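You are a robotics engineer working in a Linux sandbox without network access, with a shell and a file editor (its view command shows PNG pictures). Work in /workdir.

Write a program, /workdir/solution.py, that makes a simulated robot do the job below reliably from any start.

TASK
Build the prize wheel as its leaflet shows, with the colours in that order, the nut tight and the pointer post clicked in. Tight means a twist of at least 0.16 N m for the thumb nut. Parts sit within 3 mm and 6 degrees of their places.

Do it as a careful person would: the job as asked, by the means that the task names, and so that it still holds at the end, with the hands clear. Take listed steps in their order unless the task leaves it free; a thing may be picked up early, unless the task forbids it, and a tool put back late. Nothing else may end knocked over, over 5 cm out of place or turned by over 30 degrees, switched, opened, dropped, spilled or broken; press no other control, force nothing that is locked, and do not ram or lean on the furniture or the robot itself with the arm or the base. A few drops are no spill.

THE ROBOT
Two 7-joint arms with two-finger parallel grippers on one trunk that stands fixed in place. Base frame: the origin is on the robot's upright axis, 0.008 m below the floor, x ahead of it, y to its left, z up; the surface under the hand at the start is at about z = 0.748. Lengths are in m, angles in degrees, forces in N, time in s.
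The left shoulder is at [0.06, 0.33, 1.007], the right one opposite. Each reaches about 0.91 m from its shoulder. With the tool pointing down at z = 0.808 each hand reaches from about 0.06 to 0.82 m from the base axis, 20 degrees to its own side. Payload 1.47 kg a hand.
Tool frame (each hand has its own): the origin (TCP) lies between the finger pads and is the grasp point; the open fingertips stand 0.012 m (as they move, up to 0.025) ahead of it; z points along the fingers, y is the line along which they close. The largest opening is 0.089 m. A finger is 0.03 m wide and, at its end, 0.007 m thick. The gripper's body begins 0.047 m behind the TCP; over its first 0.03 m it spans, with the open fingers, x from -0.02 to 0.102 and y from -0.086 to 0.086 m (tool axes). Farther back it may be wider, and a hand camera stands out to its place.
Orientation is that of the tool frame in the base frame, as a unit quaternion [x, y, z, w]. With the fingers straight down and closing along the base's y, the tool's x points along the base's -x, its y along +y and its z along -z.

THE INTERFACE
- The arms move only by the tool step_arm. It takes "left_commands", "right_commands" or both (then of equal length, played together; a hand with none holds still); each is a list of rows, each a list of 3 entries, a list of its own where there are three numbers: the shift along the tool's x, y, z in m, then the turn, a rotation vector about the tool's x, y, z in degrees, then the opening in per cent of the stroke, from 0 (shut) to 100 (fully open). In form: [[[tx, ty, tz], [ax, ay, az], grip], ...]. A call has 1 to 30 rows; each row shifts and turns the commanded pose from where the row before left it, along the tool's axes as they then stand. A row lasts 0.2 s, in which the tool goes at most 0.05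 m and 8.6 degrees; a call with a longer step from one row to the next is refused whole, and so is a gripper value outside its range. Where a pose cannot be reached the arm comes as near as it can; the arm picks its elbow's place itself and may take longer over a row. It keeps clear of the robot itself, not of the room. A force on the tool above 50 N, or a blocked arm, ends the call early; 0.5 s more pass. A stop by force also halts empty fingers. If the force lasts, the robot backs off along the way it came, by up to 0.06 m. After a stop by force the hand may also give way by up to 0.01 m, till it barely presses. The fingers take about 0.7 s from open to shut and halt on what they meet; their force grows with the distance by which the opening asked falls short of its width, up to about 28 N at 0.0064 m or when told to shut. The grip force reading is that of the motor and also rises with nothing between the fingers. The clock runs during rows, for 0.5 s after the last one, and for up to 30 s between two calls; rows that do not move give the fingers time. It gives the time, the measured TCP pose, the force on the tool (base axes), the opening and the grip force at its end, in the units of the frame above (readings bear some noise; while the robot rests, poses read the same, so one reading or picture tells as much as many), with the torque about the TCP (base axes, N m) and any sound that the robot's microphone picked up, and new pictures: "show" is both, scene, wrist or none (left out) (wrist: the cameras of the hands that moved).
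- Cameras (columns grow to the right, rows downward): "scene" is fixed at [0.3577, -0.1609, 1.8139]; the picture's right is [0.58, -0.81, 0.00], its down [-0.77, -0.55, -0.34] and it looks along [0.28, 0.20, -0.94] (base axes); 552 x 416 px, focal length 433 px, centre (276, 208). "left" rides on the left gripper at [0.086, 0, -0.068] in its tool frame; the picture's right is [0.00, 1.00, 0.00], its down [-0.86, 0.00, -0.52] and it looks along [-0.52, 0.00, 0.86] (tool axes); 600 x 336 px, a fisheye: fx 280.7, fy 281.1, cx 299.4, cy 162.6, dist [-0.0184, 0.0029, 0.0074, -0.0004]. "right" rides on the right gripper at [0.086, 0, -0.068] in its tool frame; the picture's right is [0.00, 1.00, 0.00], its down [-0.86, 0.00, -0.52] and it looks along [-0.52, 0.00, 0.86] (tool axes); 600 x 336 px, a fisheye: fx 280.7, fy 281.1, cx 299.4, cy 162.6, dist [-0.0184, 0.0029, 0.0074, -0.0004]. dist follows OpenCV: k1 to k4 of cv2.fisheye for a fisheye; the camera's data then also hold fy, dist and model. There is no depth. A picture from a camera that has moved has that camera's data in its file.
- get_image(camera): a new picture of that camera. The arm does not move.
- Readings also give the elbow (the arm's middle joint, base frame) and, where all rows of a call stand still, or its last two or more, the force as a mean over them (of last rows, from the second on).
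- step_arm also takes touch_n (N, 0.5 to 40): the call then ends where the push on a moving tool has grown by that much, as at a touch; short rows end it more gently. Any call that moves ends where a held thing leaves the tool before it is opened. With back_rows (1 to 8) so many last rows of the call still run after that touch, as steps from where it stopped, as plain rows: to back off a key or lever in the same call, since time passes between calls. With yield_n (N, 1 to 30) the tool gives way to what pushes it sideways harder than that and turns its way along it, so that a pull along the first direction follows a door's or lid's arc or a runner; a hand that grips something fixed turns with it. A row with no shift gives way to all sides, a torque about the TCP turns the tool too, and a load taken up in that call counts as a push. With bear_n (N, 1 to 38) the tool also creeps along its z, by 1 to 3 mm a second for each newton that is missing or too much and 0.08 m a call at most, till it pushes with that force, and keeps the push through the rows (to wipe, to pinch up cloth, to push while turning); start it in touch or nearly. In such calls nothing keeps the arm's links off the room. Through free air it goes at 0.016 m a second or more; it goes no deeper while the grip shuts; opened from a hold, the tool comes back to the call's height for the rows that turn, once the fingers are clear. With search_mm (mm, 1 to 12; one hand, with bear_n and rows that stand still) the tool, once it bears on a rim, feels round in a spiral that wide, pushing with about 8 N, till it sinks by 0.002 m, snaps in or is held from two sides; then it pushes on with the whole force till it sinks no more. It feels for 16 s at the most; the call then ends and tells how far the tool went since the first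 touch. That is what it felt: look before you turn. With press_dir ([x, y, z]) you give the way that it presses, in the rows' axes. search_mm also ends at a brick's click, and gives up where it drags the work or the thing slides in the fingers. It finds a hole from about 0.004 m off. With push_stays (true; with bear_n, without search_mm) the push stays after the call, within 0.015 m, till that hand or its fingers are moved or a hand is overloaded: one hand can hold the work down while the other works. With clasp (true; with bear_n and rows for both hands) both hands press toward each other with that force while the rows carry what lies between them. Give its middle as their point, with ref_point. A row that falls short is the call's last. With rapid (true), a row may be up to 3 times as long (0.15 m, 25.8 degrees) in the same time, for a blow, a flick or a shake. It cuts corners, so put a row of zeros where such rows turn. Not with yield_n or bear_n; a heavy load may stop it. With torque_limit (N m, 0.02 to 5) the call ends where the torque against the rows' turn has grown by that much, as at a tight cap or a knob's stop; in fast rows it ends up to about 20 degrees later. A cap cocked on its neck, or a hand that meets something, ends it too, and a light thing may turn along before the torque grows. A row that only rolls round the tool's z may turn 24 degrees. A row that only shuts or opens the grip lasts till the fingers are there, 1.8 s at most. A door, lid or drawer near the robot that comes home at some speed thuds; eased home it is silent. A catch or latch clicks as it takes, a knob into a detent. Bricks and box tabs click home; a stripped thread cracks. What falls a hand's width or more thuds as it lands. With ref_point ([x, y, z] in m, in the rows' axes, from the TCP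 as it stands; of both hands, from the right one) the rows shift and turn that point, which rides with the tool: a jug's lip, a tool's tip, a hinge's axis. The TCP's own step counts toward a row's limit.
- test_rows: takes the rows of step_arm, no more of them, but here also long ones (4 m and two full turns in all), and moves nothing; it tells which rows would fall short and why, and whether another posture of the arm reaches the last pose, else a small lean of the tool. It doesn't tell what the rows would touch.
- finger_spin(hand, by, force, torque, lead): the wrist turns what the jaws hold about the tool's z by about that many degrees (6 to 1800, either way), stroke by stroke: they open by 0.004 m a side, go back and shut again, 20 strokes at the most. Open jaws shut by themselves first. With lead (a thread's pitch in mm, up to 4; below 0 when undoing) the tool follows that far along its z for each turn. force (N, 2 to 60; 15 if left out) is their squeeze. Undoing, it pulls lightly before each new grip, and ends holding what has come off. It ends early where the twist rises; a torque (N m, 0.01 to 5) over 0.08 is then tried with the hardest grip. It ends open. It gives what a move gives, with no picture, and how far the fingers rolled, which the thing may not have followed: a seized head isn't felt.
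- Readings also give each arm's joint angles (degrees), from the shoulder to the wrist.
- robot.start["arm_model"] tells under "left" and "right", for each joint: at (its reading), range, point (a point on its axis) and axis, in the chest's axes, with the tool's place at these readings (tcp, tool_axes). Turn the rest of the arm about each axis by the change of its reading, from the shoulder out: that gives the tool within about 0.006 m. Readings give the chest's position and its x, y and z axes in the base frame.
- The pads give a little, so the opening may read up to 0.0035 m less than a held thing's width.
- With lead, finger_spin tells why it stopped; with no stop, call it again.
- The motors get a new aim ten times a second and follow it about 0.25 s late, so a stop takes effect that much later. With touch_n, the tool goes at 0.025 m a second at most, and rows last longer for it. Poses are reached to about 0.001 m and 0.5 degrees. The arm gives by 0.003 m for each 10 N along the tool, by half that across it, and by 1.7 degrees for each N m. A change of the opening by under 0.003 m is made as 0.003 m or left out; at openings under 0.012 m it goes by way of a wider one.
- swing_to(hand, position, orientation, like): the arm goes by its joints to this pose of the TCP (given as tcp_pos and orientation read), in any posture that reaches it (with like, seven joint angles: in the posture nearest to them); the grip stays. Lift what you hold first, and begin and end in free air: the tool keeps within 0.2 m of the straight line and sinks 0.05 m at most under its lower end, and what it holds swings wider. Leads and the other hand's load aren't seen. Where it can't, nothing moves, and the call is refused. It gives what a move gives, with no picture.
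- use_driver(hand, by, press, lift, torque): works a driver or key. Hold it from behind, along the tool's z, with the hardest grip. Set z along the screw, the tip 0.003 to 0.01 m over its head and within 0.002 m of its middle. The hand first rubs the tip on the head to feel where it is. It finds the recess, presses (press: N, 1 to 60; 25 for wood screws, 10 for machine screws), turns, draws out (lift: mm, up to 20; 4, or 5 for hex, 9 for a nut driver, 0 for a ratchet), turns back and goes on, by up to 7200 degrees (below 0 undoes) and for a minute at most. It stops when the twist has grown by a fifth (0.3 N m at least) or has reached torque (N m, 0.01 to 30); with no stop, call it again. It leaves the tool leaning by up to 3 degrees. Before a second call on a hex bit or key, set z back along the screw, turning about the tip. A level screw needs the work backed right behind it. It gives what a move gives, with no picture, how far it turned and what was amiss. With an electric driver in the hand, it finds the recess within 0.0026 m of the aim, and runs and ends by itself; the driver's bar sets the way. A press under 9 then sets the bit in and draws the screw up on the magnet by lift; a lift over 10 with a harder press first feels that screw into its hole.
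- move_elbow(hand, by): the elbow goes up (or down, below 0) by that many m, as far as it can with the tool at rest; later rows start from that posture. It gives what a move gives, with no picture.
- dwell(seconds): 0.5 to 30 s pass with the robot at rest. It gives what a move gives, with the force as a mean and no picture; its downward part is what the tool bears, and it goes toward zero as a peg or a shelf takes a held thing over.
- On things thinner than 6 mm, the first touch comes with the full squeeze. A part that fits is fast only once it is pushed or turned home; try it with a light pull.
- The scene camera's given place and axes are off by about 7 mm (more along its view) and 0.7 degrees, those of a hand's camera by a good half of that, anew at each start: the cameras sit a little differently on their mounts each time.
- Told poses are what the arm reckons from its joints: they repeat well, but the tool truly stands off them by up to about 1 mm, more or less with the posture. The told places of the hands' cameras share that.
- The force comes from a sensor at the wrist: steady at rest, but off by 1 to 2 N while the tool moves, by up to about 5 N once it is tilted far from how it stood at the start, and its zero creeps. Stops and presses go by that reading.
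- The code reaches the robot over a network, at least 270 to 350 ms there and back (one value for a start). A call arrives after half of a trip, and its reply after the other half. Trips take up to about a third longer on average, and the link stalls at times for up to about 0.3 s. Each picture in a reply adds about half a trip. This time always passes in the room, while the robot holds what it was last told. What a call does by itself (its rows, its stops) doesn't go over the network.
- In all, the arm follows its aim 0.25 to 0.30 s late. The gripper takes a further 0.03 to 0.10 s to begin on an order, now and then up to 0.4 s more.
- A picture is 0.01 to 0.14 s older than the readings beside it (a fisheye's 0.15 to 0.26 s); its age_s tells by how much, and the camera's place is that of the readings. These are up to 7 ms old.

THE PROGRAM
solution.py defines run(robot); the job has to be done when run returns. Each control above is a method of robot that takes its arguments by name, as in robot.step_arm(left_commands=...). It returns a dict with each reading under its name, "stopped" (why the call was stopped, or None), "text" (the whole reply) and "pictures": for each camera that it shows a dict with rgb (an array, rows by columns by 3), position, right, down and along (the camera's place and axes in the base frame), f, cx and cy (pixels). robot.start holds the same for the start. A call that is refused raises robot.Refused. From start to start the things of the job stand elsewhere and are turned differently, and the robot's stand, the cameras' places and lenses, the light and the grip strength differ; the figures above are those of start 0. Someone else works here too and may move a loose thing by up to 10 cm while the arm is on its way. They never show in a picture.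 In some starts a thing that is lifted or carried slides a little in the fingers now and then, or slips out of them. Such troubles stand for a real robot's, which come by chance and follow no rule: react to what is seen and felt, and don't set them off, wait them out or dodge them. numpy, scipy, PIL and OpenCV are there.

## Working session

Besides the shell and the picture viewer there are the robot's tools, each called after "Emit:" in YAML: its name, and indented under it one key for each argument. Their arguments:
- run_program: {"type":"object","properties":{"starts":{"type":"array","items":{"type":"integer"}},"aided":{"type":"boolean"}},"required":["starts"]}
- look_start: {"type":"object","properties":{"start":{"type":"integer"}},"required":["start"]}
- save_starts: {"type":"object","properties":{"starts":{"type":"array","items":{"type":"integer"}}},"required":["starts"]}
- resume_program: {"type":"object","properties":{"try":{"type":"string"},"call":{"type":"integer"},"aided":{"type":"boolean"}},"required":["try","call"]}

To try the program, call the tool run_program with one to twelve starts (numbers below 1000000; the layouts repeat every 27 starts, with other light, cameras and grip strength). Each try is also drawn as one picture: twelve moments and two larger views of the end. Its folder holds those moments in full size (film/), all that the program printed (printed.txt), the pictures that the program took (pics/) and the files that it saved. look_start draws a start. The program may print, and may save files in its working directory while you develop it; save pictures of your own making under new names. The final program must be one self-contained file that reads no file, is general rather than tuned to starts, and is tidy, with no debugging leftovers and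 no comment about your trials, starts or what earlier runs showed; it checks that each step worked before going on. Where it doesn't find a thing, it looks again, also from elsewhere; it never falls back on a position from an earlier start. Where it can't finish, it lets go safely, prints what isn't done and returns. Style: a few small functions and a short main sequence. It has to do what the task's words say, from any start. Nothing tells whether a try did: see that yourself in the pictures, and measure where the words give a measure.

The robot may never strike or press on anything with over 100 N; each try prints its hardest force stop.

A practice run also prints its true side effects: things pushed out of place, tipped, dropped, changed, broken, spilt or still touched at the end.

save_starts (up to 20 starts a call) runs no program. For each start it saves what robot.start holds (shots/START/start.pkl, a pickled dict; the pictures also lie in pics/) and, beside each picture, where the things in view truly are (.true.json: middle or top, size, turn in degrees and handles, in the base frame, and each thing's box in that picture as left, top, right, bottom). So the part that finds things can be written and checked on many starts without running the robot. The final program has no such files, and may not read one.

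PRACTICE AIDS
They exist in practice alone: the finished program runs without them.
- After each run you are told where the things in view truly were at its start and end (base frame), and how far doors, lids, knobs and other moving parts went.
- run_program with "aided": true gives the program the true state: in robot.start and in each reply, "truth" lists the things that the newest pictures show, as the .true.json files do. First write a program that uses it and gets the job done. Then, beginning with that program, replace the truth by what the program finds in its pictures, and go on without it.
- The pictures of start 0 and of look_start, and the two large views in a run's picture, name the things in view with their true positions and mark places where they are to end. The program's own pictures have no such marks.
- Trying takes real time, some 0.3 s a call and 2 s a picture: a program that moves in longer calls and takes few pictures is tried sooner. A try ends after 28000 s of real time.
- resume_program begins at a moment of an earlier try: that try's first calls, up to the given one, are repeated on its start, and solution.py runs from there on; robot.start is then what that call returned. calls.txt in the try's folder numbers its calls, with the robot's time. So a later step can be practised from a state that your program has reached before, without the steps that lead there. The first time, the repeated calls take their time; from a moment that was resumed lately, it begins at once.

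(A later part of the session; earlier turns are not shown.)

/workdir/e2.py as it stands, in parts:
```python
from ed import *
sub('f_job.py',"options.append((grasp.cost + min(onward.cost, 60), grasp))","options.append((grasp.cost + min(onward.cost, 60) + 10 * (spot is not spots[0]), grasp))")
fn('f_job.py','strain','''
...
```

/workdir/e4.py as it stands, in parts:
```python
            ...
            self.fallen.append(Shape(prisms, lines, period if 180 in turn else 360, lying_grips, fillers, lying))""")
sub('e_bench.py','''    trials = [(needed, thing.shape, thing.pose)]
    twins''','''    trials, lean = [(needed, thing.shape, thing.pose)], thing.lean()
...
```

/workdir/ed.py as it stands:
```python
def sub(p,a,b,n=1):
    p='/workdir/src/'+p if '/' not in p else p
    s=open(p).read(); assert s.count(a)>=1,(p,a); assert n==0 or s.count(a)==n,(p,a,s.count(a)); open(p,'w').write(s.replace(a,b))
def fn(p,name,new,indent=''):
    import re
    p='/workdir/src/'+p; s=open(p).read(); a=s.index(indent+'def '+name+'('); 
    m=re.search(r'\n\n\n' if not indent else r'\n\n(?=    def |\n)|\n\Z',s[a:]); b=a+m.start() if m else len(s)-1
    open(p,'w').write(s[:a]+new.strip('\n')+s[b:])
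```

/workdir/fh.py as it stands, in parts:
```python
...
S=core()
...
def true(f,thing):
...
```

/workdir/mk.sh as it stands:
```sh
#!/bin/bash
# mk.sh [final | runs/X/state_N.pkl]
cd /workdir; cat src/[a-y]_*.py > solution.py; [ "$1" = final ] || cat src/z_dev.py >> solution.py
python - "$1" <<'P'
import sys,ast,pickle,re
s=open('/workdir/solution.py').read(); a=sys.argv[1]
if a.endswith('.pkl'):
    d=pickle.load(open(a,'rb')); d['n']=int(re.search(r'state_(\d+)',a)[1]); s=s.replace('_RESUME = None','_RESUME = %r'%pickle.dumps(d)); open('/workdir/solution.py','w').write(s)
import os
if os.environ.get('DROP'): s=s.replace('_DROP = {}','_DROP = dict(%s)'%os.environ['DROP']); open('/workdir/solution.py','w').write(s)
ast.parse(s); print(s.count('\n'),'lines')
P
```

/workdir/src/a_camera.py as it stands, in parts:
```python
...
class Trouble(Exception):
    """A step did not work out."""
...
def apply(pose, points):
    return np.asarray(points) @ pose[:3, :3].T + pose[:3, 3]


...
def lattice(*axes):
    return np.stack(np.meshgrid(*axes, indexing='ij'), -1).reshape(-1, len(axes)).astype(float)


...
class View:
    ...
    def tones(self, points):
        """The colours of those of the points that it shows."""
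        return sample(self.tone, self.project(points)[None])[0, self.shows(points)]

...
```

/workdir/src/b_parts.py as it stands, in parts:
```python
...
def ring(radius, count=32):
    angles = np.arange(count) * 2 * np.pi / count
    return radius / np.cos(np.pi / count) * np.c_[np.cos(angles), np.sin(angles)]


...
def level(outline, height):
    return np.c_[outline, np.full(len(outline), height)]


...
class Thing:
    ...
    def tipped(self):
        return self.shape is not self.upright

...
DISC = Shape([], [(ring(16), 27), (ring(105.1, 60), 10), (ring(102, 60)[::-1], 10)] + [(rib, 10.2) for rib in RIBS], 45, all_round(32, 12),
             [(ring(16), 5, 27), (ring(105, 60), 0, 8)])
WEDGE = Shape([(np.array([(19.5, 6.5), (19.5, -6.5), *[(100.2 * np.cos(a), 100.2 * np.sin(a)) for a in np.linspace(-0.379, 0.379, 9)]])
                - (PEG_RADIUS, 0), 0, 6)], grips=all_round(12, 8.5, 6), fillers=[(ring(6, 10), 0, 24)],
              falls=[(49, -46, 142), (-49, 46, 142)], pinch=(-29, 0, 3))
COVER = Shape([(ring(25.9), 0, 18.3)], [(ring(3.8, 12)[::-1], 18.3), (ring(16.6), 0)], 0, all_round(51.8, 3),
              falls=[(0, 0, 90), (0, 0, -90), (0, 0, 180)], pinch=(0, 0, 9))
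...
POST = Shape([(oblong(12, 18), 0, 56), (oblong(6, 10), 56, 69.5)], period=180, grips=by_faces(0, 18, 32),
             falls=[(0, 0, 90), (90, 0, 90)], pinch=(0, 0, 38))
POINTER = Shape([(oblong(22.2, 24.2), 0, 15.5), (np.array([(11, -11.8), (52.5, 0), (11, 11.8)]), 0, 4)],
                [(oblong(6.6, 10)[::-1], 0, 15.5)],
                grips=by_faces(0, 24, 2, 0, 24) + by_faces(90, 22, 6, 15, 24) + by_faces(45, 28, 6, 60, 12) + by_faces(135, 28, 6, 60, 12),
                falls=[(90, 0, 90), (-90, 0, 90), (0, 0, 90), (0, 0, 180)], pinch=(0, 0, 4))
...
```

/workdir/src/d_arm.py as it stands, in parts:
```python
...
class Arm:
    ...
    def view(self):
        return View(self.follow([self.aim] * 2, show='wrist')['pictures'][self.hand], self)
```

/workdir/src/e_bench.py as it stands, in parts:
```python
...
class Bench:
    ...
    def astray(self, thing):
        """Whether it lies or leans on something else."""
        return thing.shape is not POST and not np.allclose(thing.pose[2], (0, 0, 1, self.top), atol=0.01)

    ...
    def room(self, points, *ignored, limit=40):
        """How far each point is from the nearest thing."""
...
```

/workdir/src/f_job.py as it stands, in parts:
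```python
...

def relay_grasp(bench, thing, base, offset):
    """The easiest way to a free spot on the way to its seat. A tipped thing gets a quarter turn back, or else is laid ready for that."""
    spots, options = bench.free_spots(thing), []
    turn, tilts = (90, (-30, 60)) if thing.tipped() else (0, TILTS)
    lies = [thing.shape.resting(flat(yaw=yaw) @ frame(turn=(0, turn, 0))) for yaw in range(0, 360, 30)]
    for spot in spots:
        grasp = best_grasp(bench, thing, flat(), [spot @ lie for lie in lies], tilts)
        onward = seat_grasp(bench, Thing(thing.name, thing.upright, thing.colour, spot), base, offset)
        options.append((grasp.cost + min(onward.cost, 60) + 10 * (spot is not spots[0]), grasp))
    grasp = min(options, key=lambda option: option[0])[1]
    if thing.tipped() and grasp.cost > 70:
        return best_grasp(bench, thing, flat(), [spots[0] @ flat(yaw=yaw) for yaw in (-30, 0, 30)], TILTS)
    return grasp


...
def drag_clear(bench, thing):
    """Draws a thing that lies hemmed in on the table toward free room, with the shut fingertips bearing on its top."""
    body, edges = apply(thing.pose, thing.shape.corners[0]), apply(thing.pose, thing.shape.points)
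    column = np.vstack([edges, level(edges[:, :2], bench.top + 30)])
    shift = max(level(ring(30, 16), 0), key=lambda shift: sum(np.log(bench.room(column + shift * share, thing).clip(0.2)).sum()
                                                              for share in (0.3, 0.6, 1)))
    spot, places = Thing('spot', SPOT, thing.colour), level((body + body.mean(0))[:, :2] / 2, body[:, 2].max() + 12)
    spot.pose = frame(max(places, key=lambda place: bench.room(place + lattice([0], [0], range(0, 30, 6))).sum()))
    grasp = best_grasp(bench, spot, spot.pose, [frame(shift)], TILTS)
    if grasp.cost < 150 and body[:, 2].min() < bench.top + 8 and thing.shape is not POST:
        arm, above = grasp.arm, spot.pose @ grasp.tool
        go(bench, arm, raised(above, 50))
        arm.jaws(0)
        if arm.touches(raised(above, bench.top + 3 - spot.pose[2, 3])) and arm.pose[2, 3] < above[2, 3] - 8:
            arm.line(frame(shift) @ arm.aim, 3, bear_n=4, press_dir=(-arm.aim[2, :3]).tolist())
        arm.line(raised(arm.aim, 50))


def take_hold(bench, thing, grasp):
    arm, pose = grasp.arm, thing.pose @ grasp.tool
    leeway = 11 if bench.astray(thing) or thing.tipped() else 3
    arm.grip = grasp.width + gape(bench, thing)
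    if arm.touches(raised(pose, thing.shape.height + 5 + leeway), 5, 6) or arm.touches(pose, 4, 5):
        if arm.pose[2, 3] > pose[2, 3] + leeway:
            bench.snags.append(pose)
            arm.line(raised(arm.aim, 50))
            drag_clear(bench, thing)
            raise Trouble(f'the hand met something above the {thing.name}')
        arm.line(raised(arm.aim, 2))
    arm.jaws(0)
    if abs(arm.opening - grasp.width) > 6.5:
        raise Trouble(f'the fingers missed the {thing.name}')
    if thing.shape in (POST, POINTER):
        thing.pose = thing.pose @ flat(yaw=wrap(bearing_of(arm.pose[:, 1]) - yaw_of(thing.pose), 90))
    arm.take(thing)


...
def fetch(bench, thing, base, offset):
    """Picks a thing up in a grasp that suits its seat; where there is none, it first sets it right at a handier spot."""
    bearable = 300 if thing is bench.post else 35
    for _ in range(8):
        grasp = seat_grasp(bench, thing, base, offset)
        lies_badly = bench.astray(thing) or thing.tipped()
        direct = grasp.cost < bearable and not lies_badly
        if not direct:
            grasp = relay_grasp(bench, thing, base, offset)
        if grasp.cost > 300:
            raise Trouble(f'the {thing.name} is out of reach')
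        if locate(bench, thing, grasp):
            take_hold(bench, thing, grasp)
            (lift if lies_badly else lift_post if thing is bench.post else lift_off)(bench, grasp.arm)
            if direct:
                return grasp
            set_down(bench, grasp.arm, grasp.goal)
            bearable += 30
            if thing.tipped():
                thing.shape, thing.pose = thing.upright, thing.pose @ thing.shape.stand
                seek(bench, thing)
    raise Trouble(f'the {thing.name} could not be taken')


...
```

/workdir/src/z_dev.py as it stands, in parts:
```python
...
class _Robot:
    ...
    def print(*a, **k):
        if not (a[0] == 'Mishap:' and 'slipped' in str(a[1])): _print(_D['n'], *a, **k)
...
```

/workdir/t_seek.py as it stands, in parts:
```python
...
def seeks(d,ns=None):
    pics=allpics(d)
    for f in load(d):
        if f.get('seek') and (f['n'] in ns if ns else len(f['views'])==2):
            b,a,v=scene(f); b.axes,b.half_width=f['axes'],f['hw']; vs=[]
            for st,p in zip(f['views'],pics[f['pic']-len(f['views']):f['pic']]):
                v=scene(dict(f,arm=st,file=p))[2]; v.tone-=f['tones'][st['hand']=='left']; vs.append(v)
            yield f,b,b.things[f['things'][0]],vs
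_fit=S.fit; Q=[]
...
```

```bash
cd /workdir && cat src/d_arm.py; cat fh.py
```

```text
# ---------------------------------------------------------------- the arms

FULL_OPENING = 88.8
UPPER_ARM, FOREARM, WRIST_OFFSET, HAND_LENGTH = 297.7, 351.2, 76, 247
HAND_BODY = np.vstack([lattice((50, 68, 86, 104), (-20, 0, 20), (-47, -75, -102))]
                      + [level(ring(40, 12) * (0.8 if z > -100 else 1, 1.1), z) for z in range(-75, -300, -35)])


def finger_points(opening):
    tip = fingertip(opening)
    sections = [(15, 7 + back / 5, tip - back) for back in (0, 8, 15, 22, 30)]
    sections += [(15, 0, tip), (17, 22, tip - 45), (20, 42, -47), (20, 42, -77)]
    return np.vstack([lattice((-half, 0, half), (-opening / 2 - out, opening / 2 + out), [z]) for half, out, z in sections])


class Arm:
    def __init__(self, robot, hand):
        self.robot, self.hand, self.side = robot, hand, 1 if hand == 'left' else -1
        self.shoulder = np.add(robot.start['chest position'], robot.start['arm_model'][hand]['point'][0]) * 1000
        self.mount, self.bias, self.table_tone = np.zeros(6), np.zeros(3), 0
        self.grip, self.load, self.hold = FULL_OPENING, None, None
        self.read(robot.start)

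    def read(self, reply, aim=None):
        """Takes in a reply. Rows count from the aim, which is the measured pose unless a plain move ran to its end."""
        turn = Rotation.from_quat(reply[self.hand + '_orientation']).as_rotvec(degrees=True)
        self.pose = frame(np.multiply(reply[self.hand + '_tcp_pos'], 1000) + self.bias, turn)
        self.aim = self.pose if aim is None or reply['stopped'] else aim
        self.opening, self.joints = reply[self.hand + '_grip_width'] * 1000, np.array(reply[self.hand + '_joint angles'])
        if self.load:
            self.load.pose = self.pose @ self.hold
            if self.opening < 0.6 * min(width for _, width, _, _ in self.load.shape.grips):
                name, self.load = self.load.name, None
                raise Trouble(f'the {name} slipped out')
        return reply

    def call(self, control, aim=None, **arguments):
        try:
            return self.read(control(**arguments), aim)
        except self.robot.Refused as refusal:
            raise Blocked(f'the {self.hand} arm refused: {refusal}') from None

    def posture(self, pose):
        """The joint angles with the elbow up for this pose, the wrist's place and the reach that is to spare."""
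        along, camera_side = pose[:3, 2], pose[:3, 0]
        flange = pose[:3, 3] - HAND_LENGTH * along - self.shoulder
        out = unit(flange * (1, 1, 0))
        offset = unit(out - along * (out @ along))
        wrist = flange - WRIST_OFFSET * offset
        span = np.clip(norm(wrist), 60, UPPER_ARM + FOREARM - 1)
        elbow = 22.9 + np.degrees(np.arccos((span ** 2 - UPPER_ARM ** 2 - FOREARM ** 2) / (2 * UPPER_ARM * FOREARM)))
        lift = 10.2 + np.degrees(np.arccos((span ** 2 + UPPER_ARM ** 2 - FOREARM ** 2) / (2 * span * UPPER_ARM)))
        lean = bearing_of((wrist[2], wrist @ out)) - lift
        pitch = 180 - bearing_of((-along[2], along @ out)) - lean - elbow
        roll = bearing_of((offset @ camera_side, np.cross(camera_side, offset) @ along))
        joints = [-self.side * bearing_of(out), lean, 0, elbow, 0, pitch, self.side * roll]
        return joints, wrist + self.shoulder, min(UPPER_ARM + FOREARM - norm(wrist), norm(wrist) - 175)

    def azimuth(self, place):
        return bearing_of(place[:2] - self.shoulder[:2])

    def sideways(self, pose):
        """The sine of the tool's lean out of the arm's plane."""
        return pose[:3, 2] @ flat(yaw=self.azimuth(pose[:3, 3]))[:3, 1]

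    def body(self, pose, opening):
        """Points on the hand and the wrist at this pose."""
        wrist = self.posture(pose)[1]
        housing = lattice((-50, 0, 50), self.side * np.array([-50, 10, 70, 125]), (-48, 48))
        return np.vstack([apply(pose, finger_points(opening)), apply(pose, HAND_BODY), apply(flat(*wrist, self.azimuth(wrist)), housing)])

    def swing(self, pose):
        """Goes by the joints. An elbow that has swung out comes back up little by little, or the hand would dip on the way."""
        swung = wrap(self.joints - self.posture(self.pose)[0])
        amount = max(abs(swung[2]), abs(swung[4]), 20)
        like = self.posture(pose)[0] + swung * min(amount - 20, 45) / amount
        self.call(self.robot.swing_to, pose, hand=self.hand, like=like.clip(-174, 174).tolist(),
                  position=((pose[:3, 3] - self.bias) / 1000).tolist(), orientation=Rotation.from_matrix(pose[:3, :3]).as_quat().tolist())
        if norm(between(self.pose, pose)[0]) > 8:
            raise Blocked(f'the {self.hand} arm was held up')

    def follow(self, poses, **options):
        """Moves through the poses, one row each."""
        steps = [between(start, end) for start, end in zip([self.aim, *poses], poses)]
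        rows = [[(shift / 1000).tolist(), turn.tolist(), 100 * min(self.grip / FULL_OPENING, 1)] for shift, turn in steps]
        return self.call(self.robot.step_arm, None if 'bear_n' in options else poses[-1], **{self.hand + '_commands': rows}, **options)

    def line(self, goal, step=15, **options):
        shift, turn = between(self.aim, goal)
        count = int(np.clip(max(norm(shift) / step, norm(turn) / 5) + 1, 1, 30))
        return self.follow([self.aim @ frame(shift * share, turn * share) for share in np.linspace(0, 1, count + 1)[1:]], **options)

    def touches(self, goal, step=2, force=3):
        """Moves toward the goal and tells whether it met something on the way."""
        return bool(self.line(goal, step, touch_n=force)['stopped'])

    def press(self, force, **options):
        return self.follow([self.aim] * 10, bear_n=force, press_dir=(-self.aim[2, :3]).tolist(), **options)

    def clicks(self, force):
        """Presses down, giving way sideways, and tells whether a click was heard. The swing takes the push off again."""
        text = self.press(force, yield_n=1.5)['text']
        self.swing(self.pose)
        return 'snap' in text or 'click' in text

    def spin(self, angle, **options):
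        """Spins a nut along its thread. Gives how far the fingers rolled and why they stopped."""
        rolled, stopped, way = 0, None, 1 if angle > 0 else -1
        for _ in range(6):
            if not stopped and rolled < abs(angle):
                reply = self.call(self.robot.finger_spin, hand=self.hand, by=900 * way, lead=PITCH * way, **options)
                rolled, stopped = rolled + abs(reply['fingers rolled']), reply['stopped']
        self.grip = self.opening
        return rolled, stopped or ''

    def take(self, thing):
        self.load, self.hold = thing, inv(self.pose) @ thing.pose

    def jaws(self, opening):
        self.grip = opening
        self.follow([self.aim])

    def release(self):
        self.load = None
        self.jaws(self.opening + 12)

    def view(self):
        return View(self.follow([self.aim] * 2, show='wrist')['pictures'][self.hand], self)
import pickle,glob,sys,numpy as np,cv2,types
from numpy.linalg import inv
np.set_printoptions(suppress=True,precision=2,linewidth=200)
def core():
    S=types.ModuleType('S'); exec(''.join(open(f).read() for f in sorted(glob.glob('/workdir/src/[a-y]_*.py'))),S.__dict__); return S
S=core()
START=pickle.load(open('/workdir/shots/0/start.pkl','rb'))
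def allpics(d): return sorted((p for p in glob.glob(d+'/pics/*.png') if not p.split('/')[-1].startswith('000')),key=lambda p:int(p.split('/')[-1].split('_')[0]))
def load(d):
    F=pickle.load(open(d+'/fits.pkl','rb')) or []; pics=allpics(d)
    for f in F: f['file']=pics[f['pic']-1]; f['run']=d
    return F
def scene(f):
    b=S.Bench(types.SimpleNamespace(start=START)); b.top=f['top']
    for t,p in zip(b.things,f['poses']): t.pose=None if p is None else p.copy()
    a=b.arms[f['arm']['hand']=='left']
    for k in ('mount','bias','pose','opening'): setattr(a,k,np.copy(f['arm'][k]) if k!='opening' else f['arm'][k])
    v=S.View(dict(f['arm']['lens'],rgb=cv2.imread(f['file'])[...,::-1]),a)
    return b,a,v
def true(f,thing):
    best=None; flat=S.flat
    for t in f['truth']:
        n=t['name']
        if not all(w in n for w in thing.name.split()) or (thing.name=='pointer' and 'post' in n): continue
        c=np.array(t['centre'])*1000; p=flat(c[0],c[1],t['foot_top_z'][0]*1000,t['yaw']+90)
        p=p@(flat(-30.3) if 'foot' in n else flat(28.8) if 'wedge' in n else flat(yaw=180)@flat(-20.3) if n=='red pointer' else flat())
        if best is None or S.apart(p,thing.pose)<best[0]: best=S.apart(p,thing.pose),p,t
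    return best and best[1:]
def overlay(v,groups,others=(),k=2):
    img=((v.lens['rgb'][...,::-1]/255.)**.75*255).astype(np.uint8); img=cv2.resize(img,None,fx=k,fy=k,interpolation=cv2.INTER_CUBIC)
    for things,col in zip(groups,[(255,0,255),(255,255,0),(0,0,0)]):
        for u in (v.project(S.visible_edges(v,things,others)[0])+.5)*k-.5: cv2.circle(img,(int(round(u[0])),int(round(u[1]))),1,col,-1)
    return img[::-1,::-1][:,100*k:500*k]
```

```bash
cd /workdir && for r in 2704 2707 2713 2723; do echo == $r; sed -n '/> assemble pointer/,$p' runs/063_start$r/log.txt | grep -E "^< (relay_grasp|best_grasp|locate)|FIND|TROUBLE|DROP|SKIP" | cut -c1-130 | head -36; done
```

```text
== 2704
< best_grasp pointer 34.6 ('right', 174, 20) cpu 0.2
< locate pointer True
DROP pointer 0 3 h 68 err [60.8 70.7 68.2] -144.8 tilt 90
! TROUBLE bring foot the pointer slipped out
  FIND pointer True shape 2 [ 658.9 -410.5    0. ] -130 lean 0 err [ 9.7 12.2  0.7] 178.7 tilt 90 [(0.46, 2, 7), (0.44, 2, 16), (0
< best_grasp pointer 6.8 ('right', 180, 10) cpu 0.0
< best_grasp pointer 175.1 ('right', 180, -30) cpu 0.0
< best_grasp pointer 16.8 ('right', 180, 10) cpu 0.2
< best_grasp pointer 182.7 ('right', 180, -30) cpu 0.0
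< best_grasp pointer 35.7 ('right', -6, -10) cpu 0.2
< best_grasp pointer 171.3 ('right', 180, -30) cpu 0.0
< best_grasp pointer inf None cpu 0.2
< best_grasp pointer 4.0 ('right', 180, 0) cpu 0.0
< relay_grasp pointer foot 4.0 ('right', 180, 0) cpu 0.6
< locate pointer True
  FIND pointer True shape 2 [499.7   0.7   0. ] -30 lean 0 err [-15.1   8.5   0.7] 178.9 tilt 90 [(0.44, 2, 6), (0.42, 2, 16), (0.
< best_grasp pointer 8.8 ('right', 180, 10) cpu 0.0
< best_grasp pointer 67.7 ('right', 180, -30) cpu 0.0
< best_grasp pointer 82.2 ('right', 45, -10) cpu 0.2
< best_grasp pointer 75.4 ('right', 180, -30) cpu 0.0
< best_grasp pointer 36.2 ('right', -6, -10) cpu 0.2
< best_grasp pointer 63.9 ('right', 180, -30) cpu 0.0
< best_grasp pointer inf None cpu 0.2
< best_grasp pointer 1.6 ('right', 0, 0) cpu 0.0
< relay_grasp pointer foot 1.6 ('right', 0, 0) cpu 0.7
< locate pointer True
  FIND pointer True shape 2 [500.3   1.3   0. ] -30 lean 0 err [-14.6   8.8   0.7] 178.5 tilt 90 [(0.43, 2, 6), (0.41, 2, 16), (0.
< best_grasp pointer 8.8 ('right', 180, 10) cpu 0.0
< best_grasp pointer 67.8 ('right', 180, -30) cpu 0.0
< best_grasp pointer 81.9 ('right', 66, -10) cpu 0.2
< best_grasp pointer 75.4 ('right', 180, -30) cpu 0.0
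< best_grasp pointer 36.2 ('right', -6, -10) cpu 0.2
< best_grasp pointer 64.0 ('right', 180, -30) cpu 0.0
< best_grasp pointer inf None cpu 0.2
< best_grasp pointer 1.6 ('right', 0, 0) cpu 0.0
< relay_grasp pointer foot 1.6 ('right', 0, 0) cpu 0.7
== 2707
< best_grasp pointer 106.2 ('right', -72, 50) cpu 0.1
< best_grasp pointer 100.1 ('right', -72, 50) cpu 0.2
< best_grasp pointer 3.5 ('right', 0, 0) cpu 0.2
< best_grasp pointer 89.0 ('right', -72, 50) cpu 0.1
< best_grasp pointer 4.0 ('right', 0, 0) cpu 0.2
< best_grasp pointer 87.5 ('right', -72, 50) cpu 0.1
< best_grasp pointer 4.6 ('left', 0, 0) cpu 0.2
< relay_grasp pointer foot 87.5 ('right', -72, 50) cpu 1.0
< locate pointer True
DROP pointer 0 3 h 62 err [21.9 54.7 62.3] 2.9 tilt 180
! TROUBLE set_down right the pointer slipped out
  FIND pointer True shape 4 [ 896.  -253.1    0. ] 66 lean 0 err [16.6 37.3  0.3] 0.7 tilt 180 [(0.65, 0, 6), (0.64, 0, 17), (0.63
< best_grasp pointer inf None cpu 0.0
< best_grasp pointer inf None cpu 0.0
< best_grasp pointer 5.0 ('left', 0, 0) cpu 0.2
< best_grasp pointer inf None cpu 0.0
< best_grasp pointer 3.0 ('right', 0, 0) cpu 0.2
< best_grasp pointer inf None cpu 0.0
< best_grasp pointer 4.6 ('left', 0, 0) cpu 0.2
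< best_grasp pointer inf None cpu 0.0
< relay_grasp pointer foot inf None cpu 0.5
! TROUBLE fetch pointer foot the pointer is out of reach
  FIND pointer True shape 4 [ 896.  -253.2    0. ] 66 lean 0 err [16.6 37.2  0.3] 0.6 tilt 180 [(0.66, 4, 17), (0.65, 0, 17), (0.6
< best_grasp pointer inf None cpu 0.0
< best_grasp pointer inf None cpu 0.0
< best_grasp pointer 5.0 ('left', 0, 0) cpu 0.2
< best_grasp pointer inf None cpu 0.0
< best_grasp pointer 3.1 ('right', 0, 0) cpu 0.2
< best_grasp pointer inf None cpu 0.0
< best_grasp pointer 4.6 ('left', 0, 0) cpu 0.2
< best_grasp pointer inf None cpu 0.0
< relay_grasp pointer foot inf None cpu 0.5
! TROUBLE fetch pointer foot the pointer is out of reach
  FIND pointer True shape 4 [ 896.3 -253.2    0. ] 65 lean 0 err [16.8 37.2  0.3] 0.4 tilt 180 [(0.65, 0, 17), (0.62, 4, 17), (0.6
< best_grasp pointer inf None cpu 0.0
< best_grasp pointer inf None cpu 0.0
== 2713
< best_grasp pointer 63.6 ('right', 258, 30) cpu 0.1
< best_grasp pointer 9.0 ('right', 0, 10) cpu 0.4
< best_grasp pointer 19.7 ('right', 180, 20) cpu 0.2
< best_grasp pointer 9.3 ('right', 0, 10) cpu 0.4
< best_grasp pointer 45.9 ('right', 168, 20) cpu 0.2
< best_grasp pointer 27.2 ('right', 270, 20) cpu 0.4
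< best_grasp pointer 52.1 ('left', 192, 30) cpu 0.2
< relay_grasp pointer foot 9.0 ('right', 0, 10) cpu 1.6
< locate pointer True
DROP pointer 0 3 h 67 err [ 33.2 -33.9  66.8] 125.1 tilt 90
! TROUBLE set_down right the pointer slipped out
  FIND pointer True shape 1 [ 768.5 -297.3    0. ] 128 lean 0 err [  9.7 -12.5  -0.5] -178.7 tilt 90 [(0.48, 1, 6), (0.43, 1, 7), 
< best_grasp pointer 11.4 ('right', 180, 20) cpu 0.0
< best_grasp pointer 2136.0 ('right', 0, -30) cpu 0.0
< best_grasp pointer 19.6 ('right', 180, 20) cpu 0.2
< best_grasp pointer 2135.7 ('right', 0, -30) cpu 0.0
< best_grasp pointer 44.6 ('right', 168, 20) cpu 0.2
< best_grasp pointer 2130.4 ('right', 0, -30) cpu 0.0
< best_grasp pointer 53.5 ('left', 192, 30) cpu 0.2
< best_grasp pointer 9.5 ('right', 180, 10) cpu 0.0
< relay_grasp pointer foot 9.5 ('right', 180, 10) cpu 0.6
< locate pointer True
  FIND pointer True shape 1 [470.5   2.    0. ] -30 lean 0 err [-13.7  11.7  -0.5] -178.0 tilt 90 [(0.54, 1, 16), (0.52, 1, 9), (0
< best_grasp pointer 16.1 ('right', 180, 20) cpu 0.0
< best_grasp pointer 71.5 ('right', 180, -30) cpu 0.0
< best_grasp pointer 60.8 ('right', 264, 30) cpu 0.2
< best_grasp pointer 71.8 ('right', 180, -30) cpu 0.0
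< best_grasp pointer 45.9 ('right', 168, 20) cpu 0.2
< best_grasp pointer 86.4 ('right', 180, -30) cpu 0.0
< best_grasp pointer 52.5 ('left', 192, 30) cpu 0.2
< best_grasp pointer 0.5 ('left', 0, 0) cpu 0.0
< relay_grasp pointer foot 0.5 ('left', 0, 0) cpu 0.6
< locate pointer True
  FIND pointer True shape 1 [471.5   3.7   0. ] -30 lean 0 err [-14.7  11.5  -0.5] -178.1 tilt 90 [(0.54, 1, 16), (0.5, 1, 9), (0.
< best_grasp pointer 16.1 ('right', 180, 20) cpu 0.0
< best_grasp pointer 71.4 ('right', 180, -30) cpu 0.0
== 2723
< best_grasp pointer 4.5 ('right', 180, 0) cpu 0.1
< locate pointer True
DROP pointer 1 3 h 71 err [37.9  0.8 71.4] -142.3 tilt 180
! TROUBLE bring foot the pointer slipped out
  FIND pointer True shape 4 [ 709.9 -273.8    0. ] -46 lean 0 err [ 27.8 -27.7   0.7] 0.6 tilt 180 [(0.65, 2, 20), (0.64, 4, 17), 
< best_grasp pointer 10.3 ('right', 180, 0) cpu 0.0
< best_grasp pointer 64.9 ('right', 180, -30) cpu 0.0
< best_grasp pointer 9.6 ('right', 180, 0) cpu 0.2
< best_grasp pointer 51.5 ('right', 180, -30) cpu 0.0
< best_grasp pointer 12.5 ('right', 0, 0) cpu 0.2
< best_grasp pointer 65.9 ('right', 180, -30) cpu 0.0
< best_grasp pointer 13.1 ('left', 0, 0) cpu 0.2
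< relay_grasp pointer foot 51.5 ('right', 180, -30) cpu 0.5
< locate pointer True
  FIND pointer True shape 3 [ 606.9 -205.9    0. ] -157 lean 0 err [-21.7  -8.2   0.7] -1.0 tilt 90 [(0.41, 3, 16), (0.41, 3, 16),
< best_grasp pointer 6.4 ('right', 180, 0) cpu 0.0
< best_grasp pointer 84.7 ('right', 180, -30) cpu 0.0
< best_grasp pointer 13.6 ('right', 180, 0) cpu 0.2
< best_grasp pointer 59.2 ('right', 180, -30) cpu 0.0
< best_grasp pointer 23.2 ('right', 0, 0) cpu 0.2
< best_grasp pointer 73.2 ('right', 180, -30) cpu 0.0
< best_grasp pointer 13.1 ('left', 0, 0) cpu 0.2
< relay_grasp pointer foot 59.2 ('right', 180, -30) cpu 0.5
< locate pointer True
  FIND pointer True shape 0 [ 600. -211.    0.] -151 lean 0 err [0.1 1.5 0.7] 0.7 tilt 0 [(0.7, 0, 34), (0.7, 0, 17), (0.7, 0, 16)
< best_grasp pointer 3.2 ('right', 180, 0) cpu 0.2
< locate pointer True
```

```bash
cd /workdir && python t_seek.py 063_start2704:354 063_start2713:344:382 063_start2723:357 063_start2707:344
```

```text
063_start2704 354 cover 0 z 0 lean 0 yaw 0 ('true', 180, 32.0, [0, 0, 0]) [(0.86, 2, 20), (0.86, 1, 20), (0.8, 1, 6)] 8
063_start2713 344 cover 0 z 0 lean 0 yaw 0 ('true', 180, -56.0, [-1, 0, 0]) [(0.71, 3, 6), (0.7, 3, 17), (0.7, 3, 16)] 8
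063_start2713 382 cover 0 z 0 lean 0 yaw 0 ('true', 180, -59.0, [0, 0, 0]) [(0.69, 0, 6), (0.68, 0, 16), (0.67, 3, 6)] 9
063_start2723 357 cover 0 z 0 lean 0 yaw 0 ('true', 0, 162.0, [0, 2, 0]) [(0.88, 0, 17), (0.87, 0, 17), (0.87, 0, 17)] 9
063_start2707 344 cover 0 z 0 lean 0 yaw 0 ('true', 0, 153.0, [0, 0, 0]) [(0.85, 0, 16), (0.85, 0, 6), (0.81, 0, 17)] 9
```

View /workdir/v/a.png

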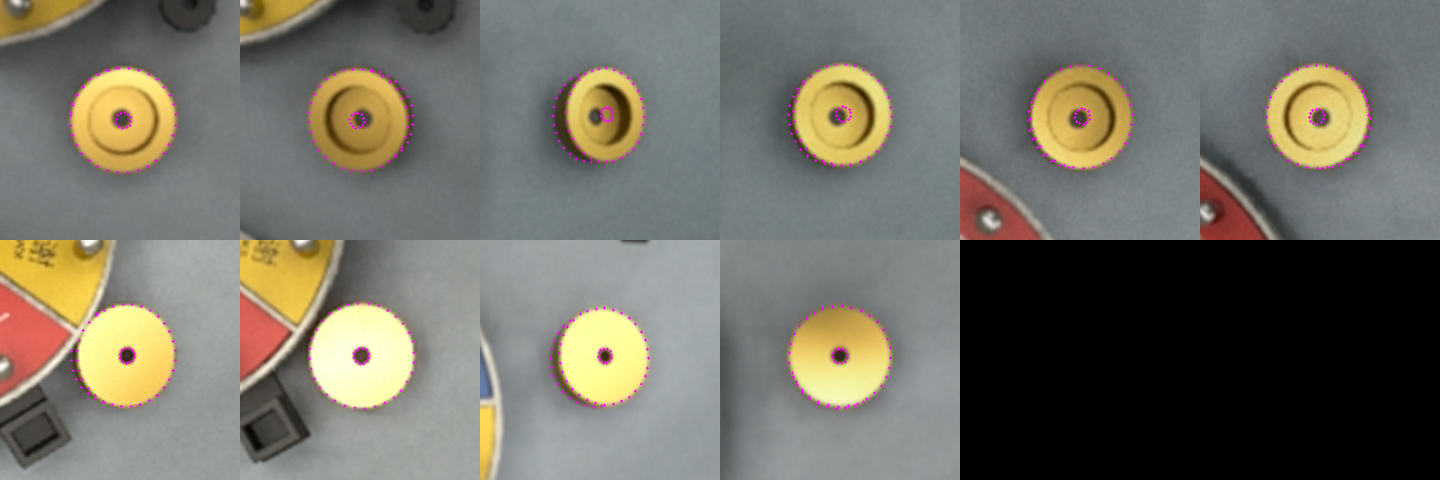

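```bash
cd /workdir && sed -n '/^class View/,$p' src/a_camera.py; cat > t_cv2.py <<'E'
from t_seek import *
import glob
for d in sorted(glob.glob('runs/0[3-6]*')):
    try: lines=[l for l in open(d+'/log.txt') if 'FIND cover' in l]
    except Exception: continue
    if not lines: continue
    k=0
    try:
      for f,b,t,vs in seeks(d):
        if t.name!='cover': continue
        tr=true(f,t)
        if not tr or tr[1]['tilt'] not in (0,180): continue
        k+=1
        if k>3: break
        t.pose=tr[0]; _fit=__import__('t_seek')._fit; _fit(vs,[t],(4,4,0,0,0,0))
        print(d[5:],f['n'],tr[1]['tilt'],[[round(float(v.tones(S.apply(t.pose,S.level(S.ring(r),18.3))).mean()-v.tones(S.apply(t.pose,S.level(S.ring(21),18.3))).mean()),2) for r in (13,14,15,16,17)] for v in vs])
    except Exception as e: print(d,repr(e)[:80])
E
timeout 550 python t_cv2.py
```

```text
class View:
    """A picture from an arm's camera."""

    def __init__(self, picture, arm):
        self.lens, self.mount, self.bias = picture, arm.mount, arm.bias
        self.told = frame(np.multiply(picture['position'], 1000))
        self.told[:3, :3] = np.transpose([picture[axis] for axis in ('right', 'down', 'along')])
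        rgb = cv2.GaussianBlur(np.float32(picture['rgb']) / 255, (0, 0), 0.7)
        self.lab, self.tone = cv2.cvtColor(rgb, cv2.COLOR_RGB2Lab), np.log(rgb + 0.02)
        self.clear = np.zeros(rgb.shape[:2], np.uint8)
        cv2.circle(self.clear[3:-20], (int(picture['cx']), int(picture['cy'])), 275, 1, -1)
        margin = 0.5 if arm.mount.any() else 7
        pad, tip, half = arm.opening / 2 - margin, fingertip(arm.opening) + margin, 15 + margin
        finger = np.vstack([lattice((-half, half), (pad, pad + 2 * margin + thick), [tip - back]) for thick, back in ((8, 0), (18, 52))])
        knuckle = lattice((-20, 20), (pad + 4, pad + 48), (-47, tip - 42))
        for part in (finger, knuckle, finger * (1, -1, 1), knuckle * (1, -1, 1)):
            cv2.fillConvexPoly(self.clear, cv2.convexHull(np.int32(self.project(apply(arm.pose, part)))), 0)

    def camera(self):
        return frame(self.bias) @ self.told @ frame(self.mount[:3], self.mount[3:])

    def shows(self, points):
        return sample(self.clear, self.project(points)[None], cv2.INTER_NEAREST)[0] > 0

    def tones(self, points):
        """The colours of those of the points that it shows."""
        return sample(self.tone, self.project(points)[None])[0, self.shows(points)]

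    def project(self, points):
        x, y, z = np.moveaxis(apply(inv(self.camera()), points), -1, 0)
        radius = np.hypot(x, y) + 1e-9
        angle = np.arctan2(radius, z)
        scale = angle * np.polyval([*self.lens['dist'][::-1], 1], angle ** 2) / radius
        return np.stack([self.lens['cx'] + self.lens['f'] * scale * x, self.lens['cy'] + self.lens['fy'] * scale * y], -1)


def sample(image, pixels, method=cv2.INTER_LINEAR):
    return cv2.remap(image, np.float32(pixels), None, method)
063_start2704 354 180 [[-0.05, -0.09, -0.21, -0.34, -0.29], [-0.2, -0.31, -0.44, -0.45, -0.29]]
063_start2704 383 180 [[-0.11, -0.28, -0.47, -0.49, -0.28], [-0.07, -0.22, -0.47, -0.54, -0.33]]
063_start2704 407 180 [[nan, nan, nan, nan, nan], [nan, nan, nan, nan, nan]]
063_start2707 344 0 [[0.01, 0.01, 0.01, 0.01, 0.01], [0.01, 0.01, 0.01, 0.01, 0.01]]
063_start2713 344 180 [[-0.85, -0.87, -0.75, -0.51, -0.28], [-0.35, -0.52, -0.6, -0.48, -0.26]]
063_start2713 382 180 [[-0.17, -0.3, -0.43, -0.42, -0.25], [-0.08, -0.18, -0.35, -0.4, -0.25]]
063_start2713 425 180 [[-0.19, -0.31, -0.44, -0.43, -0.27], [-0.07, -0.18, -0.34, -0.38, -0.25]]
063_start2723 357 0 [[0.01, 0.01, 0.01, 0.01, 0.01], [0.02, 0.02, 0.02, 0.02, 0.01]]/workdir/t_cv2.py:16: RuntimeWarning: Mean of empty slice.
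  print(d[5:],f['n'],tr[1]['tilt'],[[round(float(v.tones(S.apply(t.pose,S.level(S.ring(r),18.3))).mean()-v.tones(S.apply(t.pose,S.level(S.ring(21),18.3))).mean()),2) for r in (13,14,15,16,17)] for v in vs])
numpy/_core/_methods.py:144: RuntimeWarning: invalid value encountered in divide
  ret = ret.dtype.type(ret / rcount)
```

```bash
cd /workdir && cat > e7.py <<'E'
from ed import *
fn('e_bench.py','doubt','''
def wrong_side_up(thing, views):
    """Only its print tells which side of a wedge is up, and only the shadow in its recess which side of the cover."""
    if thing.upright is WEDGE:
        face = apply(thing.pose @ thing.shape.stand, lattice(range(-45, 0, 2), (-5, 0, 5), [3]))
        printed = any(len(tones) > 30 and np.median(tones.std(0)) > 0.1 for tones in (view.tones(face) for view in views))
        return printed == thing.tipped()
    if thing.upright is COVER and not thing.shape.period:
        rings = apply(thing.pose, level(np.vstack([ring(15.5), ring(21)]), COVER.height))
        hollow = any(len(tones) == 64 and np.mean(tones[32:] - tones[:32]) > 0.15 for tones in (view.tones(rings) for view in views))
        return hollow != thing.tipped()
    return False


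def doubt(bench, thing, views):
    """What speaks against the way a dropped thing seems to lie."""
    unpropped = np.clip(bench.room(apply(thing.pose, thing.shape.points), thing).min() / 35, 0.1, 0.3)
    return unpropped * bench.astray(thing) + 0.05 * thing.tipped() + 0.3 * wrong_side_up(thing, views)
''')
sub('f_job.py','def relay_grasp(bench, thing, base, offset):','def relay_grasp(bench, thing, base, offset, bearable):')
sub('f_job.py','if thing.tipped() and grasp.cost > 70:','if thing.tipped() and grasp.cost > bearable:')
sub('f_job.py','    bearable = 300 if thing is bench.post else 35\n','    bearable = 35\n')
sub('f_job.py','direct = grasp.cost < bearable and not lies_badly','direct = grasp.cost < (300 if thing is bench.post else bearable) and not lies_badly')
sub('f_job.py','grasp = relay_grasp(bench, thing, base, offset)','grasp = relay_grasp(bench, thing, base, offset, bearable + 45)')
sub('f_job.py','    if thing.shape in (POST, POINTER):\n','    if thing.shape.period and thing.shape not in (DISC, WEDGE):\n')
E
python e7.py; python t_seek.py 063_start2704:354:383 063_start2713:344:382:425 063_start2723:357 063_start2707:344
```

```text
063_start2704 354 cover 3 z 0 lean 180 yaw 0 ('true', 180, 32.0, [0, 1, 0]) [(0.86, 2, 20), (0.86, 1, 20), (0.8, 1, 6)] 7
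063_start2704 383 cover 1 z 8 lean 112 yaw 35 ('true', 180, 25.0, [76, 55, -29]) [(0.52, 2, 20), (0.52, 1, 20), (0.5, 2, 20)] 7
063_start2713 344 cover 3 z 0 lean 180 yaw 0 ('true', 180, -56.0, [-1, 1, 0]) [(0.71, 3, 6), (0.7, 3, 17), (0.7, 3, 16)] 7
063_start2713 382 cover 3 z 0 lean 180 yaw 0 ('true', 180, -59.0, [0, 0, 0]) [(0.69, 0, 6), (0.68, 0, 16), (0.67, 3, 6)] 8
063_start2713 425 cover 3 z 0 lean 180 yaw 0 ('true', 180, -63.0, [-1, 0, 0]) [(0.67, 0, 16), (0.66, 3, 16), (0.66, 0, 6)] 8
063_start2723 357 cover 0 z 0 lean 0 yaw 0 ('true', 0, 162.0, [0, 2, 0]) [(0.88, 0, 17), (0.87, 0, 17), (0.87, 0, 17)] 8
063_start2707 344 cover 0 z 0 lean 0 yaw 0 ('true', 0, 153.0, [0, 0, 0]) [(0.85, 0, 16), (0.85, 0, 6), (0.81, 0, 17)] 8
```

```bash
cd /workdir && grep -n "wrong_side_up\|bearable\|not in (DISC, WEDGE)" src/*.py; python t_seek.py 063_start2704:383
```

```text
src/e_bench.py:243:def wrong_side_up(thing, views):
src/e_bench.py:259:    return unpropped * bench.astray(thing) + 0.05 * thing.tipped() + 0.3 * wrong_side_up(thing, views)
src/f_job.py:75:def relay_grasp(bench, thing, base, offset, bearable):
src/f_job.py:85:    if thing.tipped() and grasp.cost > bearable:
src/f_job.py:139:    if thing.shape.period and thing.shape not in (DISC, WEDGE):
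src/f_job.py:180:    bearable = 35
src/f_job.py:184:        direct = grasp.cost < (300 if thing is bench.post else bearable) and not lies_badly
src/f_job.py:186:            grasp = relay_grasp(bench, thing, base, offset, bearable + 45)
src/f_job.py:195:            bearable += 30
063_start2704 383 cover 1 z 8 lean 112 yaw 35 ('true', 180, 25.0, [76, 55, -29]) [(0.52, 2, 20), (0.52, 1, 20), (0.5, 2, 20)] 8
```

View /workdir/v/a.png

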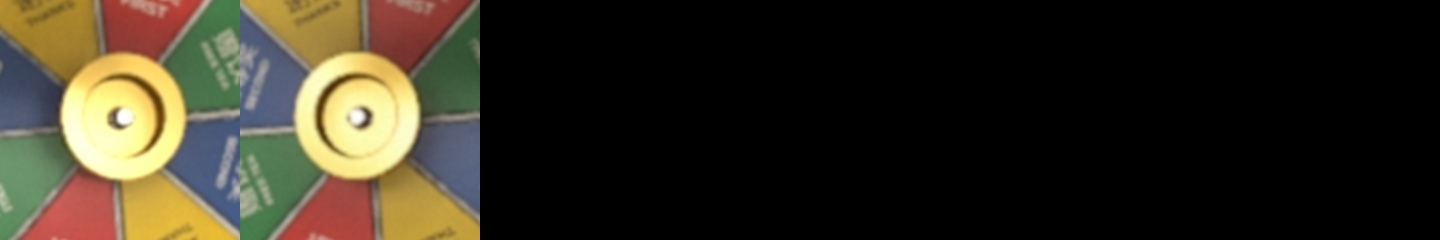

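```bash
cd /workdir && cat > e8.py <<'E'
from ed import *
sub('f_job.py','''    """Draws a thing that lies hemmed in on the table toward free room, with the shut fingertips bearing on its top."""
    body, edges = apply(thing.pose, thing.shape.corners[0]), apply(thing.pose, thing.shape.points)
    column = np.vstack([edges, level(edges[:, :2], bench.top + 30)])
    shift = max(level(ring(30, 16), 0), key=lambda shift: sum(np.log(bench.room(column + shift * share, thing).clip(0.2)).sum()
                                                              for share in (0.3, 0.6, 1)))
''','''    """Draws a thing that lies hemmed in or far out toward free room and the robot, with the shut fingertips bearing on its top."""
    def gain(shift):
        room = sum(np.log(bench.room(column + shift * share, thing).clip(0.2)).sum() for share in (0.3, 0.6, 1))
        return room - shift[0]

    body, edges = apply(thing.pose, thing.shape.corners[0]), apply(thing.pose, thing.shape.points)
    column = np.vstack([edges, level(edges[:, :2], bench.top + 30)])
    shift = max(level(ring(30, 16), 0), key=gain)
''')
sub('f_job.py','''        if grasp.cost > 300:
            raise Trouble(f'the {thing.name} is out of reach')''','''        if grasp.cost > 300:
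            drag_clear(bench, thing)
            raise Trouble(f'the {thing.name} is out of reach')''')
E
python e8.py; for r in 2704 2707 2713; do echo == $r; ls runs/063_start$r/state_*.pkl | tail -4 | xargs -n1 basename | tr '\n' ' '; echo; awk '/^   #/{n=$2} /^DROP|TROUBLE|SKIP|^> assemble (cover|nut|post|pointer)/{print n, $0}' runs/063_start$r/log.txt | cut -c1-100 | uniq -f1 | head -30; done
```

```text
== 2704
state_241.pkl state_281.pkl state_321.pkl state_585.pkl 
89 DROP bearing 4 5 h 67 err [-17.2 -20.   68. ] 0.0 tilt 0
91 ! TROUBLE bring foot the bearing slipped out
321 > assemble cover disc
338 DROP cover 3 5 h 80 err [17.7 35.4 80.7] -0.0 tilt 180
340 ! TROUBLE bring disc the cover slipped out
374 ! TROUBLE lift right a part is stuck
473 ! TROUBLE take_hold cover the hand met something above the cover
583 SKIP cover
585 > assemble nut disc
600 DROP nut 0 3 h 69 err [89.4 38.5 70. ] 0.0 tilt 180
602 ! TROUBLE bring disc the nut slipped out
1167 SKIP nut
1175 > assemble post foot
1186 DROP post 2 3 h 64 err [ 3.9 22.3 56. ] -25.4 tilt 72
1188 ! TROUBLE bring foot the post slipped out
1204 ! TROUBLE lift right a part is stuck
1298 > assemble pointer foot
1314 DROP pointer 0 3 h 68 err [60.8 70.7 68.2] -144.8 tilt 90
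1316 ! TROUBLE bring foot the pointer slipped out
1417 SKIP pointer
== 2707
state_310.pkl state_362.pkl state_481.pkl state_551.pkl 
97 DROP bearing 2 4 h 80 err [-38.7 -24.6  79.9] -0.0 tilt 180
99 ! TROUBLE bring foot the bearing slipped out
310 > assemble cover disc
323 DROP cover 2 5 h 85 err [-13.8 -63.1  85.7] -0.0 tilt 0
325 ! TROUBLE bring disc the cover slipped out
362 > assemble nut disc
375 DROP nut 1 3 h 70 err [-3.  60.3 76.4] 0.0 tilt 90
377 ! TROUBLE bring disc the nut slipped out
481 > assemble post foot
493 DROP post 5 6 h 92 err [ 0.7 52.5 92.8] -79.6 tilt 90
495 ! TROUBLE bring foot the post slipped out
551 > assemble pointer foot
565 DROP pointer 0 3 h 62 err [21.9 54.7 62.3] 2.9 tilt 180
567 ! TROUBLE set_down right the pointer slipped out
580 ! TROUBLE fetch pointer foot the pointer is out of reach
620 ! TROUBLE assemble pointer foot the pointer could not be put in place
620 SKIP pointer
== 2713
state_311.pkl state_458.pkl state_757.pkl state_847.pkl 
93 DROP bearing 2 4 h 79 err [ 36.6 -16.   78.8] 0.0 tilt 180
95 ! TROUBLE bring foot the bearing slipped out
311 > assemble cover disc
323 DROP cover 3 4 h 95 err [ -45.7 -103.1   94.2] -0.0 tilt 180
325 ! TROUBLE bring disc the cover slipped out
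455 ! TROUBLE lift right a part is stuck
455 ! TROUBLE assemble cover disc the cover could not be put in place
455 SKIP cover
458 > assemble nut disc
475 DROP nut 2 3 h 74 err [-41.5  57.5  79.3] -0.0 tilt 90
477 ! TROUBLE set_down left the nut slipped out
505 ! TROUBLE take_hold nut the hand met something above the nut
613 ! TROUBLE screw_on left the nut does not run down tight
614 ! TROUBLE lift left the nut slipped out
679 ! TROUBLE fetch nut disc the nut is out of reach
741 ! TROUBLE assemble nut disc the nut could not be put in place
741 SKIP nut
757 > assemble post foot
768 DROP post 2 5 h 52 err [-28.1   1.1  51.5] 82.0 tilt 90
770 ! TROUBLE bring foot the post slipped out
779 ! TROUBLE fetch post foot the post is out of reach
795 ! TROUBLE take_hold post the hand met something above the post
804 ! TROUBLE fetch post foot the post is out of reach
847 ! TROUBLE assemble post foot the post could not be put in place
847 SKIP post
847 > assemble pointer foot
865 DROP pointer 0 3 h 67 err [ 33.2 -33.9  66.8] 125.1 tilt 90
867 ! TROUBLE set_down right the pointer slipped out
975 SKIP pointer
```

```bash
cd /workdir && DROP='nut=1,post=1,pointer=1,flip=1,skip=1' ./mk.sh runs/063_start2713/state_311.pkl; sed -n 324,328p runs/063_start2713/calls.txt | cut -c1-120
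```

```text
1562 lines
324 701.3 s step_arm
325 703.0 s step_arm
326 704.4 s step_arm
327 706.2 s step_arm
328 707.9 s step_arm
```

Emit:
resume_program:
  try: "063_start2713"
  call: 325
  aided: true

```text
start 2713: the program ran to its end; ended at 3210 s after 942 calls; force stops 0; side effects: none; picture: runs/064_start2713/film.png
truly, at the start (base frame, m): spindle foot middle [0.666, -0.015, 0.78], turned -94.0 degrees; thrust bearing middle [0.46, 0.167, 0.75], turned 83.0 degrees; ribbed disc middle [0.567, -0.243, 0.759], turned -95.0 degrees; red prize wedge middle [0.696, 0.213, 0.758], turned 86.0 degrees; yellow prize wedge middle [0.59, 0.312, 0.758], turned -93.0 degrees; blue prize wedge middle [0.574, 0.161, 0.758], turned 64.0 degrees; green prize wedge middle [0.699, 0.412, 0.758], turned 143.0 degrees; red prize wedge middle [0.834, 0.308, 0.758], turned -5.0 degrees; yellow prize wedge middle [0.388, 0.285, 0.758], turned -109.0 degrees; blue prize wedge middle [0.72, 0.295, 0.758], turned -90.0 degrees; green prize wedge middle [0.47, -0.062, 0.758], turned -106.0 degrees; hub cover middle [0.702, 0.126, 0.754], turned 105.0 degrees; red pointer middle [0.783, -0.302, 0.753], turned 158.0 degrees; thumb nut middle [0.482, 0.241, 0.753], turned -76.0 degrees; pointer post middle [0.763, -0.132, 0.784], turned -94.0 degrees
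truly, at the end (base frame, m): spindle foot middle [0.666, -0.015, 0.78], turned -94.0 degrees; ribbed disc middle [0.636, -0.013, 0.785], turned -92.0 degrees; red prize wedge middle [0.646, 0.234, 0.758], turned 144.0 degrees; yellow prize wedge middle [0.681, 0.029, 0.789], turned -47.0 degrees; blue prize wedge middle [0.638, 0.047, 0.789], turned -2.0 degrees; green prize wedge middle [0.678, -0.058, 0.789], turned -137.0 degrees; red prize wedge middle [0.576, -0.01, 0.789], turned 87.0 degrees; yellow prize wedge middle [0.591, -0.054, 0.789], turned 133.0 degrees; blue prize wedge middle [0.634, -0.074, 0.789], turned 178.0 degrees; green prize wedge middle [0.595, 0.032, 0.789], turned 43.0 degrees; hub cover middle [0.635, -0.013, 0.807], turned -18.0 degrees; red pointer middle [0.512, -0.229, 0.753], turned -64.0 degrees; thumb nut middle [0.622, -0.2, 0.753], turned -121.0 degrees; pointer post middle [0.718, -0.068, 0.752], turned 112.0 degrees; blue plug middle [0.425, 0.589, 0.751], turned 176.0 degrees; red plug middle [0.513, 0.588, 0.752], turned 176.0 degrees
331 Mishap: the cover does not go on
333 Mishap: a part is stuck
560 SKIP cover
618 Mishap: the nut does not go on
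666 Mishap: the nut did not take the thread
681 Mishap: the nut did not take the thread
726 Mishap: the nut did not take the thread
742 Mishap: the nut did not take the thread
816 Mishap: the nut does not go on
816 SKIP nut
909 Mishap: the post does not go on
919 Mishap: the post does not go on
929 Mishap: the post does not go on
939 Mishap: the post does not go on
949 Mishap: the post does not go on
959 Mishap: the post does not go on
959 SKIP post
1151 Mishap: the pointer does not go on
1192 Mishap: the pointer does not go on
1199 Mishap: the pointer does not go on
1230 Mishap: the pointer does not go on
1237 Mishap: the pointer does not go on
1249 SKIP pointer
1250 Not done: the wedges do not lie as in the leaflet. Still loose: cover, post, pointer, nut.
1253 calls 1253 cpu 575
```

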